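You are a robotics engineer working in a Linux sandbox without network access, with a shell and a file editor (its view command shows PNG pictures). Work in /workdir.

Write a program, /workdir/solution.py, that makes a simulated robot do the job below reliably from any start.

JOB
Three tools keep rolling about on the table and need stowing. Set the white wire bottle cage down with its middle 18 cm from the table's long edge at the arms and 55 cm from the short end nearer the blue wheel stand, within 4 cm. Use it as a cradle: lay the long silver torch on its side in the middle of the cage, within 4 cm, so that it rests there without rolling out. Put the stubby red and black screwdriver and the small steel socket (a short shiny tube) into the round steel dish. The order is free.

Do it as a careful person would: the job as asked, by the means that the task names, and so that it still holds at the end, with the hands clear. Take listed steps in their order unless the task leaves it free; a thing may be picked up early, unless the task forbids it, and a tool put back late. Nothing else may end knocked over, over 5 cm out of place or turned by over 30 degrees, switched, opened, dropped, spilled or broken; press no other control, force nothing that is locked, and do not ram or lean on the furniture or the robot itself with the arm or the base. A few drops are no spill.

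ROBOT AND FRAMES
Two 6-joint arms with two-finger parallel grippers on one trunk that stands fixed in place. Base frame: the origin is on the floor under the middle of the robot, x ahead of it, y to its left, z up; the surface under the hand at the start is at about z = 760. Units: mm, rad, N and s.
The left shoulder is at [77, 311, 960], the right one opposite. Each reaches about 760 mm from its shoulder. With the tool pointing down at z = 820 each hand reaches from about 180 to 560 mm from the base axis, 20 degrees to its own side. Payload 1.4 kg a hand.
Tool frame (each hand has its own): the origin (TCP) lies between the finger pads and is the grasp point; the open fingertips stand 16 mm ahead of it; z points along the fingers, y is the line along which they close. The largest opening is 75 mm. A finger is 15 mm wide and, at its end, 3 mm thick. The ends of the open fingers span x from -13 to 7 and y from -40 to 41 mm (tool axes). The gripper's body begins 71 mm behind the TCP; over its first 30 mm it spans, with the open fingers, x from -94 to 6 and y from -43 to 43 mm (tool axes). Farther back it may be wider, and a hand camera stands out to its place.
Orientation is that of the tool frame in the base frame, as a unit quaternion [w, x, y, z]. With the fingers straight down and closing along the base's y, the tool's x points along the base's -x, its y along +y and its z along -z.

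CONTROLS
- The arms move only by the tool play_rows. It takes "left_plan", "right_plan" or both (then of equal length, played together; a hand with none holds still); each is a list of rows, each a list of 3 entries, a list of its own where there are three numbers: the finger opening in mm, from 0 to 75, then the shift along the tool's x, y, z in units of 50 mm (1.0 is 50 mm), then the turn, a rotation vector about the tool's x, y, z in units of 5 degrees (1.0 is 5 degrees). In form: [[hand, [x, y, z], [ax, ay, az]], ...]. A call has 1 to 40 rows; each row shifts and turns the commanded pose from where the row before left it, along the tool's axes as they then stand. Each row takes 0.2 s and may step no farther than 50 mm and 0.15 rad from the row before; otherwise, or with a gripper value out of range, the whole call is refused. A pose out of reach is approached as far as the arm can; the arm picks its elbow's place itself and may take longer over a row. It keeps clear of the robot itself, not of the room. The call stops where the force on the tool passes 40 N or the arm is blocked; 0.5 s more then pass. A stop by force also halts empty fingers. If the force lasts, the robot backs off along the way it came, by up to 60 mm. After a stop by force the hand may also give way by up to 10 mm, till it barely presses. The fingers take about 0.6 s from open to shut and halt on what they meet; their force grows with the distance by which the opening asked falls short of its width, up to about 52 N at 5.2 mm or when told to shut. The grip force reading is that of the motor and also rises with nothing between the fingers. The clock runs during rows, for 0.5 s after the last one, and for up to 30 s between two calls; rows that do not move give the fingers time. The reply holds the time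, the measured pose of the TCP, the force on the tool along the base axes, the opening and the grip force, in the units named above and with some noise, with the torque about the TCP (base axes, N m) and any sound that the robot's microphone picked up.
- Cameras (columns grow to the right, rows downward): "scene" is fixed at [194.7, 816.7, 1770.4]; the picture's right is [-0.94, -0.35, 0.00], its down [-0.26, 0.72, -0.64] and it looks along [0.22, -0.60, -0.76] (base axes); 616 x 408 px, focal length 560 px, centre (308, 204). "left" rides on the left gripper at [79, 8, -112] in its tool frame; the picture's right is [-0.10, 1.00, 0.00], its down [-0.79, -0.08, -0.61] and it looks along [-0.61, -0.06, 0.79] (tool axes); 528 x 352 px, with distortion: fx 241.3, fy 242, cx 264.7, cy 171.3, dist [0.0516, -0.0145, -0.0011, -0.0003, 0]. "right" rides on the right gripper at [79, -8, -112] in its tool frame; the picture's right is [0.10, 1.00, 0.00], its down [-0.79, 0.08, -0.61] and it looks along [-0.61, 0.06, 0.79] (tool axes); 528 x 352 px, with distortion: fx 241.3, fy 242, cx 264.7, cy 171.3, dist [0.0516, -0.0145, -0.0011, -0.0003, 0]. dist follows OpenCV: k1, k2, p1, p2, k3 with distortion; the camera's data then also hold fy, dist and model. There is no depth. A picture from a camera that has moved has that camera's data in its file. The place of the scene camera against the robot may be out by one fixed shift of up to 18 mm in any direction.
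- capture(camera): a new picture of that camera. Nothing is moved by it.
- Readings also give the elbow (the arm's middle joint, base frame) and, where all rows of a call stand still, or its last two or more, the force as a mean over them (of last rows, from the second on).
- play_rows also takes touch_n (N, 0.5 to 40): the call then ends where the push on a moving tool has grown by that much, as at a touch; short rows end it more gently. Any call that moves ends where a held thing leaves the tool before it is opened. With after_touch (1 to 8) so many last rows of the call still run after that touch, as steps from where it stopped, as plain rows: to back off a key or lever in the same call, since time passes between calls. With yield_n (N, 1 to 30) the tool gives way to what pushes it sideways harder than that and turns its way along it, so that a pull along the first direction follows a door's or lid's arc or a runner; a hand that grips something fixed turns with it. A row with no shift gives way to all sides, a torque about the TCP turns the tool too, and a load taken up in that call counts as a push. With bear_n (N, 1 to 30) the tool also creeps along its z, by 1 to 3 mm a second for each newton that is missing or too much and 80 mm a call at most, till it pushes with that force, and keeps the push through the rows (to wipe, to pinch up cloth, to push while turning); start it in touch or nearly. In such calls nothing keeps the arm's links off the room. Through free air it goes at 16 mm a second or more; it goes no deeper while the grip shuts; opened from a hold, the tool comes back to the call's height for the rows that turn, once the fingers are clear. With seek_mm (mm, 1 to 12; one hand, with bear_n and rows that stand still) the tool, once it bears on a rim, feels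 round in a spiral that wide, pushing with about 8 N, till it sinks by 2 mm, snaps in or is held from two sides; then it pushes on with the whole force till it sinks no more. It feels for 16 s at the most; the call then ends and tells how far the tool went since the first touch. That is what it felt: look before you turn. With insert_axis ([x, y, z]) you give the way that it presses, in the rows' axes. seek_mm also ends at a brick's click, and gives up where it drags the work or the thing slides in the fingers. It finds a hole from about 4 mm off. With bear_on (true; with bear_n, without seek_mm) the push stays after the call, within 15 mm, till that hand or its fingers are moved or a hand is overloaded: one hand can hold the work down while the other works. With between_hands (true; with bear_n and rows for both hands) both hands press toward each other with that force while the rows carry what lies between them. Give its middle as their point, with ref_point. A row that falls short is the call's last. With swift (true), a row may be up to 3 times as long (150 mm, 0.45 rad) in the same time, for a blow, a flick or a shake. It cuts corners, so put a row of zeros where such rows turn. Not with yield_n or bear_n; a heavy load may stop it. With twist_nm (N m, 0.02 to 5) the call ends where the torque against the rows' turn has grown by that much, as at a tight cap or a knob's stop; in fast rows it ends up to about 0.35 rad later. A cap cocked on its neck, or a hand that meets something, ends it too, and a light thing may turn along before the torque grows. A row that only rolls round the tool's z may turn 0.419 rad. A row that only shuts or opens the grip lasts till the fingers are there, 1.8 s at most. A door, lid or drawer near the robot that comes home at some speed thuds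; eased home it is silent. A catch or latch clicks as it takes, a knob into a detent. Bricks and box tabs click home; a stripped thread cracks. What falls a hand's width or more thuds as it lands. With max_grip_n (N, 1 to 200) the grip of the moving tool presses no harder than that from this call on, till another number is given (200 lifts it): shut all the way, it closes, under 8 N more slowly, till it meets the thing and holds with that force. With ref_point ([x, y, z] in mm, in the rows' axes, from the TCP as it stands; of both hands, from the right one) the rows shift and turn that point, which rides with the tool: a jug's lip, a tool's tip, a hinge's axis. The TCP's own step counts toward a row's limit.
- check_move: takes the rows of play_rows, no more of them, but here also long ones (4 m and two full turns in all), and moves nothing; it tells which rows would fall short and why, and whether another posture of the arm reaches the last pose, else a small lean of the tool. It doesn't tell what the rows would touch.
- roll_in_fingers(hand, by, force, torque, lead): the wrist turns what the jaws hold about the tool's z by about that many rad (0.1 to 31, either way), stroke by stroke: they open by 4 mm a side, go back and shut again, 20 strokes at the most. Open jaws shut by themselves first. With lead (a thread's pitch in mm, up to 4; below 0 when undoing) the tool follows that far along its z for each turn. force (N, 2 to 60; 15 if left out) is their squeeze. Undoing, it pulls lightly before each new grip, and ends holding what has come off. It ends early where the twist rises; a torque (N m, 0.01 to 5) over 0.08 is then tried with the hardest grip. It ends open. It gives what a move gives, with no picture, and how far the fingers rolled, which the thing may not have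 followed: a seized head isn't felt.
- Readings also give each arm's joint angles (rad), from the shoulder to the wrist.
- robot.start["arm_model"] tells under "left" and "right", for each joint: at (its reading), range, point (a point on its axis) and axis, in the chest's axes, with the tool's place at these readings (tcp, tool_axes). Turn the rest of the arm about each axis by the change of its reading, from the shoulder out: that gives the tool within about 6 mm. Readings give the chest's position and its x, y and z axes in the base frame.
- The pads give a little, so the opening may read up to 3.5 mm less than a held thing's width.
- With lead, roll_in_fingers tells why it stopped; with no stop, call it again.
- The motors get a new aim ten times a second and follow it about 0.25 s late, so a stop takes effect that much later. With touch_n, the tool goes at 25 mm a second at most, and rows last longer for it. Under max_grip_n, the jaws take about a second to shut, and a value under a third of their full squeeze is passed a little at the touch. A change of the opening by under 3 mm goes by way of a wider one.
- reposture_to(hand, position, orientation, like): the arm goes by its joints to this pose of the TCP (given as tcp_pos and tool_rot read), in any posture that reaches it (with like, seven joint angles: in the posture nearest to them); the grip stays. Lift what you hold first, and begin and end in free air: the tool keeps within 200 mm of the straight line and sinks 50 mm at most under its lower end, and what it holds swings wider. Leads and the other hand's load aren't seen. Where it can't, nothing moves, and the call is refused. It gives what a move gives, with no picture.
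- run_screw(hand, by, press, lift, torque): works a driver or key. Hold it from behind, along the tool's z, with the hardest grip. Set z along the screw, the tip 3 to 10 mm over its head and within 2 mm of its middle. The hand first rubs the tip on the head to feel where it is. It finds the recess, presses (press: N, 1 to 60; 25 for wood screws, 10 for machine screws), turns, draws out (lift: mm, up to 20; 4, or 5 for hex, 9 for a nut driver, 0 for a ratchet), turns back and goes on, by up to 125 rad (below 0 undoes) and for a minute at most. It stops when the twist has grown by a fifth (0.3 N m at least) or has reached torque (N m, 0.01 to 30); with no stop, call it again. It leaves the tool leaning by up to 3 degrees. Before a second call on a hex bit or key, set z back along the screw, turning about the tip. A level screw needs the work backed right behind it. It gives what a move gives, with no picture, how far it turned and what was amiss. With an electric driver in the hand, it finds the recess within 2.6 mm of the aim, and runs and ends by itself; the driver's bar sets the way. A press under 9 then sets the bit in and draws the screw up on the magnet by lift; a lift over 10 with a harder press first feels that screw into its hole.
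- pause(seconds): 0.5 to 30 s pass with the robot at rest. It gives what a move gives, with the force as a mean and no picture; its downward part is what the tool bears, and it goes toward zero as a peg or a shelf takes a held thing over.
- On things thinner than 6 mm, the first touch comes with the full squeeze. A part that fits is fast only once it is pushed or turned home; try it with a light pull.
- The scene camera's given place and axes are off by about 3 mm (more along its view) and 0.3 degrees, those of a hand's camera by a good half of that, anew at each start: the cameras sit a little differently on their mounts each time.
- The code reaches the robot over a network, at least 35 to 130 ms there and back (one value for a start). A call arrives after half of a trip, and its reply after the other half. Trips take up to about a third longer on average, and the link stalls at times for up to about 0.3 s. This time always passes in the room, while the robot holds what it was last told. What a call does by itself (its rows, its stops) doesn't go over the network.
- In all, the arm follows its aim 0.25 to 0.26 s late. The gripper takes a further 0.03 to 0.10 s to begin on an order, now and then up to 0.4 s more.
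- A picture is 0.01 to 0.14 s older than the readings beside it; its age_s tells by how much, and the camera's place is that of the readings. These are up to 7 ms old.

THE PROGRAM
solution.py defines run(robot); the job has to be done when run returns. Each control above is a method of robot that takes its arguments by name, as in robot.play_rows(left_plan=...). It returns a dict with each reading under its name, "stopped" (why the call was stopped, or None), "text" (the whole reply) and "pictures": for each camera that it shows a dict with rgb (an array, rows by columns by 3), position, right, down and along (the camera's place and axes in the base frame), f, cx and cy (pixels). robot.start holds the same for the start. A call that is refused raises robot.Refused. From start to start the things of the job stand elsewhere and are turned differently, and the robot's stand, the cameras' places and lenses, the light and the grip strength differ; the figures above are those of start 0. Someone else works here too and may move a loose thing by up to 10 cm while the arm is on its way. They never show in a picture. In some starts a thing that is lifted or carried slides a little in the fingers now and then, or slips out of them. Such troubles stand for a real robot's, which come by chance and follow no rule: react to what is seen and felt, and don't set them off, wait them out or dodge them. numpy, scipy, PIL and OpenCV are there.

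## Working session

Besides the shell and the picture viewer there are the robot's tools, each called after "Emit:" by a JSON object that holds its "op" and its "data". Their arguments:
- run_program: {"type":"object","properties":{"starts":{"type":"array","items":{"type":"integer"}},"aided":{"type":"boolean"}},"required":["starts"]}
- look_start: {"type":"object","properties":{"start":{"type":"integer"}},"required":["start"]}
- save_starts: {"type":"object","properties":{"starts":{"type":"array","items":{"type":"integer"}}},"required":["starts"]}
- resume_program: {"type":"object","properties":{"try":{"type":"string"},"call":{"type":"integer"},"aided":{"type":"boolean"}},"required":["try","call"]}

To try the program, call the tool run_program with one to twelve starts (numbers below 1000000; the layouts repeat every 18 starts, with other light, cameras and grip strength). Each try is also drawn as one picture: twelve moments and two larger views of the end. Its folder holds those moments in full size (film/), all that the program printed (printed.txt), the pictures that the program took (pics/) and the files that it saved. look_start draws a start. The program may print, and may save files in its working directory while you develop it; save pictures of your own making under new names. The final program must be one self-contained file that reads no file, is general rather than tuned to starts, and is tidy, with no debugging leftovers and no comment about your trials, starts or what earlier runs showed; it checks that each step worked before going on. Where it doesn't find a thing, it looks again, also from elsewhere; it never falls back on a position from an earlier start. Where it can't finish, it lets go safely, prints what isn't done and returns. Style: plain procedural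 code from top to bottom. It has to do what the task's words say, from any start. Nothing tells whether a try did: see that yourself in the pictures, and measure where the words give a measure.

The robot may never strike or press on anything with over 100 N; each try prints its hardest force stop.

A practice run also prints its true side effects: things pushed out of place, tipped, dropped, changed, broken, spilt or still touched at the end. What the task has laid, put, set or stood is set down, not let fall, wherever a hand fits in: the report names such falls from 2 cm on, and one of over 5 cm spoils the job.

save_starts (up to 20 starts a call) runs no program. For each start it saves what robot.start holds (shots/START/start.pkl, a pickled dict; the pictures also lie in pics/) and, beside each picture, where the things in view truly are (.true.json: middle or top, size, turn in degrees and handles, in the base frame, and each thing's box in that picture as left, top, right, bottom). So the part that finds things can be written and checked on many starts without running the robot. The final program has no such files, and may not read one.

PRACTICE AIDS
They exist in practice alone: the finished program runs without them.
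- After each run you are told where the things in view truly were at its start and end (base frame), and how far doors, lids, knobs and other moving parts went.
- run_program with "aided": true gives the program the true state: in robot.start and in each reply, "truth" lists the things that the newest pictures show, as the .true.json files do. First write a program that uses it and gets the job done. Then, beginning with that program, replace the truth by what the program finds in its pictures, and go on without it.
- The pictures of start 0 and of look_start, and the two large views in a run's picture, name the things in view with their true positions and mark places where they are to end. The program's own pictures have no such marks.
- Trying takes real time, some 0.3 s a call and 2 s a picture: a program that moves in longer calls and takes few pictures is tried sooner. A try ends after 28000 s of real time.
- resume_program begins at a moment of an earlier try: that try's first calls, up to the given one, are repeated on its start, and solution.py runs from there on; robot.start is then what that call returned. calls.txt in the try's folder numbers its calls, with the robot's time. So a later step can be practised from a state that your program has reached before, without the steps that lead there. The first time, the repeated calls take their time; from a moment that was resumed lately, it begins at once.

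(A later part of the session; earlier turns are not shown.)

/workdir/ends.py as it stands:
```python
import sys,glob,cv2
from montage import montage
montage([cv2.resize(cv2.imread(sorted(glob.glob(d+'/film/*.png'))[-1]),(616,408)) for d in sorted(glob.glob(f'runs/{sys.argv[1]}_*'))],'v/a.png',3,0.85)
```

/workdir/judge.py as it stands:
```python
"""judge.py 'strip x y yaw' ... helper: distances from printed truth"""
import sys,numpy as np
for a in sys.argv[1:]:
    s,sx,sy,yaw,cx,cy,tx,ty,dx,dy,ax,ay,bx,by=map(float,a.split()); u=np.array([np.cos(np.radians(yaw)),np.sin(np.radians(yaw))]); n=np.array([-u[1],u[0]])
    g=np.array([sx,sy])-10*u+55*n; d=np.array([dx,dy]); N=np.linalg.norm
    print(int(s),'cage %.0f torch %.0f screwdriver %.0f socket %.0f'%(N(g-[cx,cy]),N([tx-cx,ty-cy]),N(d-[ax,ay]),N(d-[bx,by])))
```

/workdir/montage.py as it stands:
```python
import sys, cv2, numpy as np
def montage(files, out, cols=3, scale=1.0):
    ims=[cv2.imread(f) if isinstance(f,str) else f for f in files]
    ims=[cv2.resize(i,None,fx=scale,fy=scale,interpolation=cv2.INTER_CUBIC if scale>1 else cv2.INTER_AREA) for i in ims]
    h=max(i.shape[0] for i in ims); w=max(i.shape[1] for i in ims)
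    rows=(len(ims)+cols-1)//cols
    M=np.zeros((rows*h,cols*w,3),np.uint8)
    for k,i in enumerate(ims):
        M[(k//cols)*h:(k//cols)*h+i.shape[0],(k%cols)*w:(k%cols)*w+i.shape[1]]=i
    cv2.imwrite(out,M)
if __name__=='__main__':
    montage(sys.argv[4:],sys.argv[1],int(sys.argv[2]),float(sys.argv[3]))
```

Emit:
{"op": "run_program", "data": {"starts": [239,240,241,242,243,244]}}

```text
start 239: the program ran to its end; ended at 362 s after 175 calls; force stops 0; side effects: none; picture: runs/035_start239/film.png
truly, at the start (base frame, mm): bottle cage middle [615.0, 172.0, 794.0], turned -126.0 degrees; table front strip top [499.0, 53.0, 760.0], turned -135.0 degrees; torch middle [421.0, 84.0, 782.0], turned 55.0 degrees; stubby screwdriver middle [266.0, -55.0, 776.0], turned 103.0 degrees; parts dish top [409.0, -139.0, 774.0], turned -40.0 degrees; 13 mm socket middle [192.0, -102.0, 774.0], turned -104.0 degrees; steel parts dish middle [409.0, -139.0, 781.0], turned -40.0 degrees; left pedal middle [502.0, -247.0, 772.0], turned -123.0 degrees; worn brake pad middle [412.0, -331.0, 765.0], turned -145.0 degrees; left pedal spindle middle [472.0, -294.0, 772.0], turned to -0.0 degrees (shut 0.0, open 360.0); new brake pad middle [453.0, -374.0, 765.0], turned -136.0 degrees; 16-tooth sprocket middle [332.0, -417.0, 761.0], turned -135.0 degrees; right pedal spindle middle [542.0, -352.0, 772.0], turned to -0.0 degrees (shut 0.0, open 360.0); tyre lever middle [643.0, -132.0, 764.0], turned -51.0 degrees; right pedal middle [587.0, -318.0, 772.0], turned -143.0 degrees; worn brake pad middle [498.0, -421.0, 765.0], turned -127.0 degrees
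truly, at the end (base frame, mm): bottle cage middle [548.0, 20.0, 794.0], turned -144.0 degrees; table front strip top [499.0, 53.0, 760.0], turned -135.0 degrees; torch middle [526.0, 3.0, 786.0], turned -145.0 degrees; stubby screwdriver middle [421.0, -131.0, 790.0], turned 101.0 degrees; parts dish top [409.0, -139.0, 774.0], turned -40.0 degrees; 13 mm socket middle [378.0, -139.0, 788.0], turned -103.0 degrees; 16-tooth sprocket middle [332.0, -417.0, 761.0], turned -135.0 degrees; 18-tooth sprocket middle [407.0, -477.0, 761.0], turned -115.0 degrees; jockey wheel middle [140.0, -530.0, 767.0], turned -115.0 degrees; jockey wheel middle [185.0, -584.0, 767.0], turned -135.0 degrees; worn brake pad middle [412.0, -331.0, 765.0], turned -145.0 degrees; new brake pad middle [453.0, -374.0, 765.0], turned -136.0 degrees; derailleur clamp band middle [97.0, -591.0, 790.0], turned to 0.0 degrees (shut 0.0, open 100.0); worn brake pad middle [498.0, -421.0, 765.0], turned -127.0 degrees; gear tray middle [107.0, -587.0, 777.0], turned 125.0 degrees; 21-tooth sprocket middle [481.0, -537.0, 761.0], turned -95.0 degrees
truly, parts that move: left pedal spindle turns from 0 (shut) to 360 (open) degrees: -0 at the start, -0 to -0 on the way, -0 at the end; right pedal spindle turns from 0 (shut) to 360 (open) degrees: -0 at the start, -0 to -0 on the way, -0 at the end; derailleur clamp band turns from 0 (shut) to 100 (open) degrees: 0 at the start, 0 to 0 on the way, 0 at the end; bell lever turns from 0 (shut) to 20 (open) degrees: -0 at the start, -0 to -0 on the way, -0 at the end

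start 240: the program ran to its end; ended at 314 s after 159 calls; force stops 0; side effects: none; picture: runs/035_start240/film.png
truly, at the start (base frame, mm): bottle cage middle [415.0, 433.0, 794.0], turned 84.0 degrees; table front strip top [315.0, 340.0, 760.0], turned -90.0 degrees; torch middle [213.0, 343.0, 782.0], turned 95.0 degrees; stubby screwdriver middle [226.0, 149.0, 776.0], turned -97.0 degrees; parts dish top [397.0, 131.0, 774.0], turned 89.0 degrees; 13 mm socket middle [299.0, -91.0, 774.0], turned 130.0 degrees; jockey wheel middle [474.0, -326.0, 767.0], turned -70.0 degrees; derailleur clamp band middle [486.0, -399.0, 790.0], turned to 0.0 degrees (shut 0.0, open 100.0); gear tray middle [491.0, -390.0, 777.0], turned 170.0 degrees; front derailleur middle [486.0, -426.0, 782.0], turned -90.0 degrees; jockey wheel middle [544.0, -332.0, 767.0], turned -90.0 degrees; derailleur cage middle [472.0, -460.0, 806.0], slid to -0.0 (shut 0.0, open 12.0); 16-tooth sprocket middle [530.0, -110.0, 761.0], turned -90.0 degrees; 18-tooth sprocket middle [625.0, -100.0, 761.0], turned -70.0 degrees; saddle middle [479.0, -620.0, 793.0], turned -167.0 degrees; worn brake pad middle [526.0, 7.0, 765.0], turned -100.0 degrees
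truly, at the end (base frame, mm): bottle cage middle [373.0, 345.0, 794.0], turned 83.0 degrees; table front strip top [315.0, 340.0, 760.0], turned -90.0 degrees; torch middle [374.0, 369.0, 786.0], turned 81.0 degrees; stubby screwdriver middle [410.0, 126.0, 790.0], turned -100.0 degrees; parts dish top [397.0, 131.0, 774.0], turned 89.0 degrees; 13 mm socket middle [366.0, 131.0, 788.0], turned -107.0 degrees; derailleur cage middle [472.0, -460.0, 806.0], slid to -0.0 (shut 0.0, open 12.0); derailleur clamp band middle [486.0, -399.0, 790.0], turned to 0.0 degrees (shut 0.0, open 100.0); front derailleur middle [486.0, -426.0, 782.0], turned -90.0 degrees; gear tray middle [491.0, -390.0, 777.0], turned 170.0 degrees; saddle middle [479.0, -620.0, 793.0], turned -167.0 degrees; jockey wheel middle [474.0, -326.0, 767.0], turned -70.0 degrees; bell lever middle [526.0, 468.0, 777.0], turned to -0.0 degrees (shut 0.0, open 20.0); bicycle bell middle [574.0, 485.0, 782.0], turned -70.0 degrees; jockey wheel middle [544.0, -332.0, 767.0], turned -90.0 degrees; tyre lever middle [560.0, 385.0, 764.0], turned 8.0 degrees
truly, parts that move: derailleur clamp band turns from 0 (shut) to 100 (open) degrees: 0 at the start, 0 to 0 on the way, 0 at the end; derailleur cage slides from 0 (shut) to 12 (open) mm: -0 at the start, -0 to -0 on the way, -0 at the end; bell lever turns from 0 (shut) to 20 (open) degrees: -0 at the start, -0 to -0 on the way, -0 at the end; lamp key slides from 0 (shut) to 2 (open) mm: -0 at the start, -0 to -0 on the way, -0 at the end; left pedal spindle turns from 0 (shut) to 360 (open) degrees: -0 at the start, -0 to -0 on the way, -0 at the end; right pedal spindle turns from 0 (shut) to 360 (open) degrees: -0 at the start, -0 to -0 on the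 way, -0 at the end

start 241: the program ran to its end; ended at 342 s after 169 calls; force stops 0; side effects: none; picture: runs/035_start241/film.png
truly, at the start (base frame, mm): bottle cage middle [703.0, 262.0, 794.0], turned 103.0 degrees; table front strip top [498.0, 53.0, 760.0], turned -135.0 degrees; torch middle [435.0, 115.0, 782.0], turned 57.0 degrees; stubby screwdriver middle [246.0, -92.0, 776.0], turned -120.0 degrees; parts dish top [407.0, -124.0, 774.0], turned -135.0 degrees; 13 mm socket middle [234.0, -216.0, 774.0], turned -85.0 degrees; steel parts dish middle [407.0, -124.0, 781.0], turned -135.0 degrees; worn brake pad middle [412.0, -331.0, 765.0], turned -145.0 degrees; left pedal middle [502.0, -247.0, 772.0], turned -123.0 degrees; left pedal spindle middle [472.0, -294.0, 772.0], turned to -0.0 degrees (shut 0.0, open 360.0); new brake pad middle [453.0, -374.0, 765.0], turned -136.0 degrees; 16-tooth sprocket middle [332.0, -417.0, 761.0], turned -135.0 degrees; right pedal spindle middle [542.0, -352.0, 772.0], turned to -0.0 degrees (shut 0.0, open 360.0); right pedal middle [587.0, -318.0, 772.0], turned -143.0 degrees; worn brake pad middle [498.0, -421.0, 765.0], turned -127.0 degrees; tyre lever middle [643.0, -131.0, 764.0], turned -51.0 degrees
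truly, at the end (base frame, mm): bottle cage middle [549.0, 18.0, 794.0], turned 96.0 degrees; table front strip top [498.0, 53.0, 760.0], turned -135.0 degrees; torch middle [545.0, 40.0, 787.0], turned 95.0 degrees; stubby screwdriver middle [412.0, -138.0, 790.0], turned -118.0 degrees; parts dish top [407.0, -124.0, 774.0], turned -135.0 degrees; 13 mm socket middle [374.0, -125.0, 788.0], turned -176.0 degrees; 16-tooth sprocket middle [332.0, -417.0, 761.0], turned -135.0 degrees; 18-tooth sprocket middle [407.0, -477.0, 761.0], turned -115.0 degrees; worn brake pad middle [412.0, -331.0, 765.0], turned -145.0 degrees; new brake pad middle [453.0, -374.0, 765.0], turned -136.0 degrees; jockey wheel middle [141.0, -530.0, 767.0], turned -115.0 degrees; jockey wheel middle [185.0, -584.0, 767.0], turned -135.0 degrees; worn brake pad middle [498.0, -421.0, 765.0], turned -127.0 degrees; 21-tooth sprocket middle [481.0, -537.0, 761.0], turned -95.0 degrees; left pedal spindle middle [472.0, -294.0, 772.0], turned to -0.0 degrees (shut 0.0, open 360.0); gear tray middle [107.0, -587.0, 777.0], turned 125.0 degrees
truly, parts that move: left pedal spindle turns from 0 (shut) to 360 (open) degrees: -0 at the start, -0 to -0 on the way, -0 at the end; right pedal spindle turns from 0 (shut) to 360 (open) degrees: -0 at the start, -0 to -0 on the way, -0 at the end; derailleur clamp band turns from 0 (shut) to 100 (open) degrees: 0 at the start, 0 to 0 on the way, 0 at the end; bell lever turns from 0 (shut) to 20 (open) degrees: -0 at the start, -0 to -0 on the way, -0 at the end; lamp key slides from 0 (shut) to 2 (open) mm: -0 at the start, -0 to -0 on the way, -0 at the end

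start 242: the program ran to its end; ended at 310 s after 170 calls; force stops 0; side effects: none; picture: runs/035_start242/film.png
truly, at the start (base frame, mm): bottle cage middle [706.0, 206.0, 794.0], turned 57.0 degrees; table front strip top [498.0, 53.0, 760.0], turned -135.0 degrees; torch middle [489.0, 154.0, 782.0], turned 46.0 degrees; stubby screwdriver middle [238.0, -86.0, 776.0], turned 52.0 degrees; parts dish top [407.0, -124.0, 774.0], turned -135.0 degrees; 13 mm socket middle [208.0, -174.0, 774.0], turned 42.0 degrees; steel parts dish middle [407.0, -124.0, 781.0], turned -135.0 degrees; worn brake pad middle [412.0, -331.0, 765.0], turned -145.0 degrees; left pedal middle [502.0, -247.0, 772.0], turned -123.0 degrees; left pedal spindle middle [472.0, -294.0, 772.0], turned to -0.0 degrees (shut 0.0, open 360.0); new brake pad middle [453.0, -374.0, 765.0], turned -136.0 degrees; 16-tooth sprocket middle [332.0, -417.0, 761.0], turned -135.0 degrees; right pedal spindle middle [542.0, -352.0, 772.0], turned to -0.0 degrees (shut 0.0, open 360.0); tyre lever middle [643.0, -131.0, 764.0], turned -51.0 degrees
truly, at the end (base frame, mm): bottle cage middle [546.0, 20.0, 794.0], turned 60.0 degrees; table front strip top [498.0, 53.0, 760.0], turned -135.0 degrees; torch middle [554.0, 38.0, 787.0], turned 59.0 degrees; stubby screwdriver middle [395.0, -115.0, 790.0], turned 81.0 degrees; parts dish top [407.0, -124.0, 774.0], turned -135.0 degrees; 13 mm socket middle [436.0, -125.0, 788.0], turned 13.0 degrees; 16-tooth sprocket middle [332.0, -417.0, 761.0], turned -135.0 degrees; 18-tooth sprocket middle [407.0, -477.0, 761.0], turned -115.0 degrees; jockey wheel middle [141.0, -530.0, 767.0], turned -115.0 degrees; jockey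 wheel middle [185.0, -584.0, 767.0], turned -135.0 degrees; worn brake pad middle [412.0, -331.0, 765.0], turned -145.0 degrees; new brake pad middle [453.0, -374.0, 765.0], turned -136.0 degrees; derailleur clamp band middle [97.0, -591.0, 790.0], turned to 0.0 degrees (shut 0.0, open 100.0); worn brake pad middle [498.0, -421.0, 765.0], turned -127.0 degrees; gear tray middle [107.0, -587.0, 777.0], turned 125.0 degrees; 21-tooth sprocket middle [481.0, -537.0, 761.0], turned -95.0 degrees
truly, parts that move: left pedal spindle turns from 0 (shut) to 360 (open) degrees: -0 at the start, -0 to -0 on the way, -0 at the end; right pedal spindle turns from 0 (shut) to 360 (open) degrees: -0 at the start, -0 to -0 on the way, -0 at the end; derailleur clamp band turns from 0 (shut) to 100 (open) degrees: 0 at the start, 0 to 0 on the way, 0 at the end; bell lever turns from 0 (shut) to 20 (open) degrees: -0 at the start, -0 to -0 on the way, -0 at the end; lamp key slides from 0 (shut) to 2 (open) mm: -0 at the start, -0 to -0 on the way, -0 at the end

start 243: the program ran to its end; ended at 370 s after 185 calls; force stops 0; side effects: none; picture: runs/035_start243/film.png
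truly, at the start (base frame, mm): bottle cage middle [656.0, 126.0, 794.0], turned -149.0 degrees; table front strip top [499.0, -18.0, 760.0], turned -135.0 degrees; torch middle [424.0, 27.0, 782.0], turned 60.0 degrees; stubby screwdriver middle [274.0, -118.0, 776.0], turned 15.0 degrees; parts dish top [407.0, -194.0, 774.0], turned -135.0 degrees; 13 mm socket middle [310.0, -257.0, 774.0], turned 96.0 degrees; steel parts dish middle [407.0, -194.0, 781.0], turned -135.0 degrees; left pedal middle [502.0, -318.0, 772.0], turned -123.0 degrees; left pedal spindle middle [472.0, -365.0, 772.0], turned to -0.0 degrees (shut 0.0, open 360.0); worn brake pad middle [412.0, -402.0, 765.0], turned -145.0 degrees; new brake pad middle [453.0, -445.0, 765.0], turned -136.0 degrees; tyre lever middle [643.0, -202.0, 764.0], turned -51.0 degrees; 16-tooth sprocket middle [332.0, -488.0, 761.0], turned -135.0 degrees; right pedal spindle middle [542.0, -422.0, 772.0], turned to -0.0 degrees (shut 0.0, open 360.0); tyre lever middle [674.0, -180.0, 764.0], turned -44.0 degrees; right pedal middle [587.0, -389.0, 772.0], turned -143.0 degrees
truly, at the end (base frame, mm): bottle cage middle [548.0, -52.0, 794.0], turned 98.0 degrees; table front strip top [499.0, -18.0, 760.0], turned -135.0 degrees; torch middle [544.0, -25.0, 786.0], turned 97.0 degrees; stubby screwdriver middle [416.0, -204.0, 790.0], turned 21.0 degrees; parts dish top [407.0, -194.0, 774.0], turned -135.0 degrees; 13 mm socket middle [396.0, -168.0, 788.0], turned 168.0 degrees; 16-tooth sprocket middle [332.0, -488.0, 761.0], turned -135.0 degrees; worn brake pad middle [412.0, -402.0, 765.0], turned -145.0 degrees; 18-tooth sprocket middle [407.0, -548.0, 761.0], turned -115.0 degrees; new brake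 pad middle [453.0, -445.0, 765.0], turned -136.0 degrees; jockey wheel middle [141.0, -601.0, 767.0], turned -115.0 degrees; left pedal spindle middle [472.0, -365.0, 772.0], turned to -0.0 degrees (shut 0.0, open 360.0); worn brake pad middle [498.0, -492.0, 765.0], turned -127.0 degrees; jockey wheel middle [185.0, -655.0, 767.0], turned -135.0 degrees; left pedal middle [502.0, -318.0, 772.0], turned -123.0 degrees; derailleur clamp band middle [97.0, -661.0, 790.0], turned to 0.0 degrees (shut 0.0, open 100.0)
truly, parts that move: left pedal spindle turns from 0 (shut) to 360 (open) degrees: -0 at the start, -0 to -0 on the way, -0 at the end; right pedal spindle turns from 0 (shut) to 360 (open) degrees: -0 at the start, -0 to -0 on the way, -0 at the end; bell lever turns from 0 (shut) to 20 (open) degrees: -0 at the start, -0 to -0 on the way, -0 at the end; lamp key slides from 0 (shut) to 2 (open) mm: -0 at the start, -0 to -0 on the way, -0 at the end; derailleur clamp band turns from 0 (shut) to 100 (open) degrees: 0 at the start, 0 to 0 on the way, 0 at the end

start 244: the program ran to its end; ended at 349 s after 178 calls; force stops 0; side effects: none; picture: runs/035_start244/film.png
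truly, at the start (base frame, mm): bottle cage middle [644.0, 88.0, 794.0], turned 84.0 degrees; table front strip top [569.0, -18.0, 760.0], turned -135.0 degrees; torch middle [453.0, -1.0, 782.0], turned -133.0 degrees; stubby screwdriver middle [354.0, -111.0, 776.0], turned -82.0 degrees; parts dish top [477.0, -194.0, 774.0], turned -135.0 degrees; 13 mm socket middle [374.0, -276.0, 774.0], turned -149.0 degrees; steel parts dish middle [477.0, -194.0, 781.0], turned -135.0 degrees; worn brake pad middle [483.0, -402.0, 765.0], turned -145.0 degrees; left pedal spindle middle [542.0, -365.0, 772.0], turned to -0.0 degrees (shut 0.0, open 360.0); left pedal middle [573.0, -318.0, 772.0], turned -123.0 degrees; 16-tooth sprocket middle [403.0, -488.0, 761.0], turned -135.0 degrees; new brake pad middle [524.0, -445.0, 765.0], turned -136.0 degrees; right pedal spindle middle [613.0, -423.0, 772.0], turned to -0.0 degrees (shut 0.0, open 360.0); worn brake pad middle [569.0, -492.0, 765.0], turned -127.0 degrees; right pedal middle [658.0, -389.0, 772.0], turned -143.0 degrees; 18-tooth sprocket middle [477.0, -548.0, 761.0], turned -115.0 degrees
truly, at the end (base frame, mm): bottle cage middle [616.0, -49.0, 794.0], turned -180.0 degrees; table front strip top [569.0, -18.0, 760.0], turned -135.0 degrees; torch middle [593.0, -50.0, 786.0], turned 180.0 degrees; stubby screwdriver middle [491.0, -198.0, 790.0], turned -79.0 degrees; parts dish top [477.0, -194.0, 774.0], turned -135.0 degrees; 13 mm socket middle [451.0, -213.0, 788.0], turned -178.0 degrees; 16-tooth sprocket middle [403.0, -488.0, 761.0], turned -135.0 degrees; jockey wheel middle [211.0, -601.0, 767.0], turned -115.0 degrees; worn brake pad middle [483.0, -402.0, 765.0], turned -145.0 degrees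; jockey wheel middle [256.0, -655.0, 767.0], turned -135.0 degrees; 18-tooth sprocket middle [477.0, -548.0, 761.0], turned -115.0 degrees; derailleur clamp band middle [168.0, -661.0, 790.0], turned to 0.0 degrees (shut 0.0, open 100.0); new brake pad middle [524.0, -445.0, 765.0], turned -136.0 degrees; gear tray middle [178.0, -658.0, 777.0], turned 125.0 degrees; left pedal spindle middle [542.0, -365.0, 772.0], turned to -0.0 degrees (shut 0.0, open 360.0); front derailleur middle [149.0, -681.0, 782.0], turned -135.0 degrees
truly, parts that move: left pedal spindle turns from 0 (shut) to 360 (open) degrees: -0 at the start, -0 to -0 on the way, -0 at the end; right pedal spindle turns from 0 (shut) to 360 (open) degrees: -0 at the start, -0 to -0 on the way, -0 at the end; bell lever turns from 0 (shut) to 20 (open) degrees: -0 at the start, -0 to -0 on the way, -0 at the end; derailleur clamp band turns from 0 (shut) to 100 (open) degrees: 0 at the start, 0 to 0 on the way, 0 at the end; derailleur cage slides from 0 (shut) to 12 (open) mm: -0 at the start, -0 to -0 on the way, -0 at the end
```

```bash
cd /workdir && python judge.py "239 499 53 -135 548 20 526 3 409 -139 421 -131 378 -139" "240 315 340 -90 373 345 374 369 397 131 410 126 366 131" "241 498 53 -135 549 18 545 40 407 -124 412 -138 374 -125" "242 498 53 -135 546 20 554 38 407 -124 395 -115 436 -125" "243 499 -18 -135 548 -52 544 -25 407 -194 416 -204 396 -168" "244 569 -18 -135 616 -49 593 -50 477 -194 491 -198 451 -213"; for d in runs/035_*; do echo "== $d"; cat $d/printed.txt | head -20; done; python ends.py 035; cmp solution.py final_033.py && echo same
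```

```text
239 cage 3 torch 28 screwdriver 14 socket 31
240 cage 6 torch 24 screwdriver 14 socket 31
241 cage 6 torch 22 screwdriver 15 socket 33
242 cage 2 torch 20 screwdriver 15 socket 29
243 cage 4 torch 27 screwdriver 13 socket 28
244 cage 1 torch 23 screwdriver 15 socket 32
== runs/035_start239
== runs/035_start240
== runs/035_start241
== runs/035_start242
== runs/035_start243
== runs/035_start244
same
```

View /workdir/v/a.png

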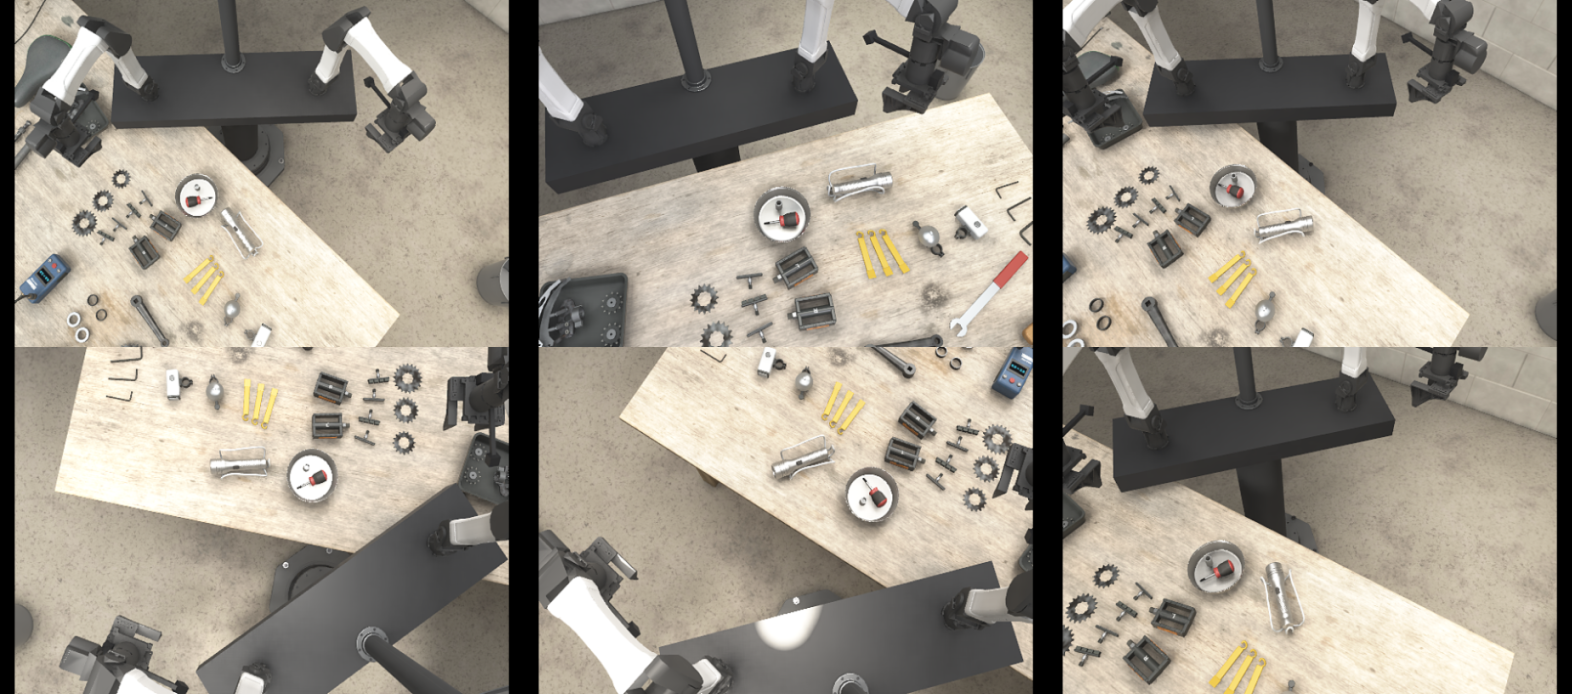

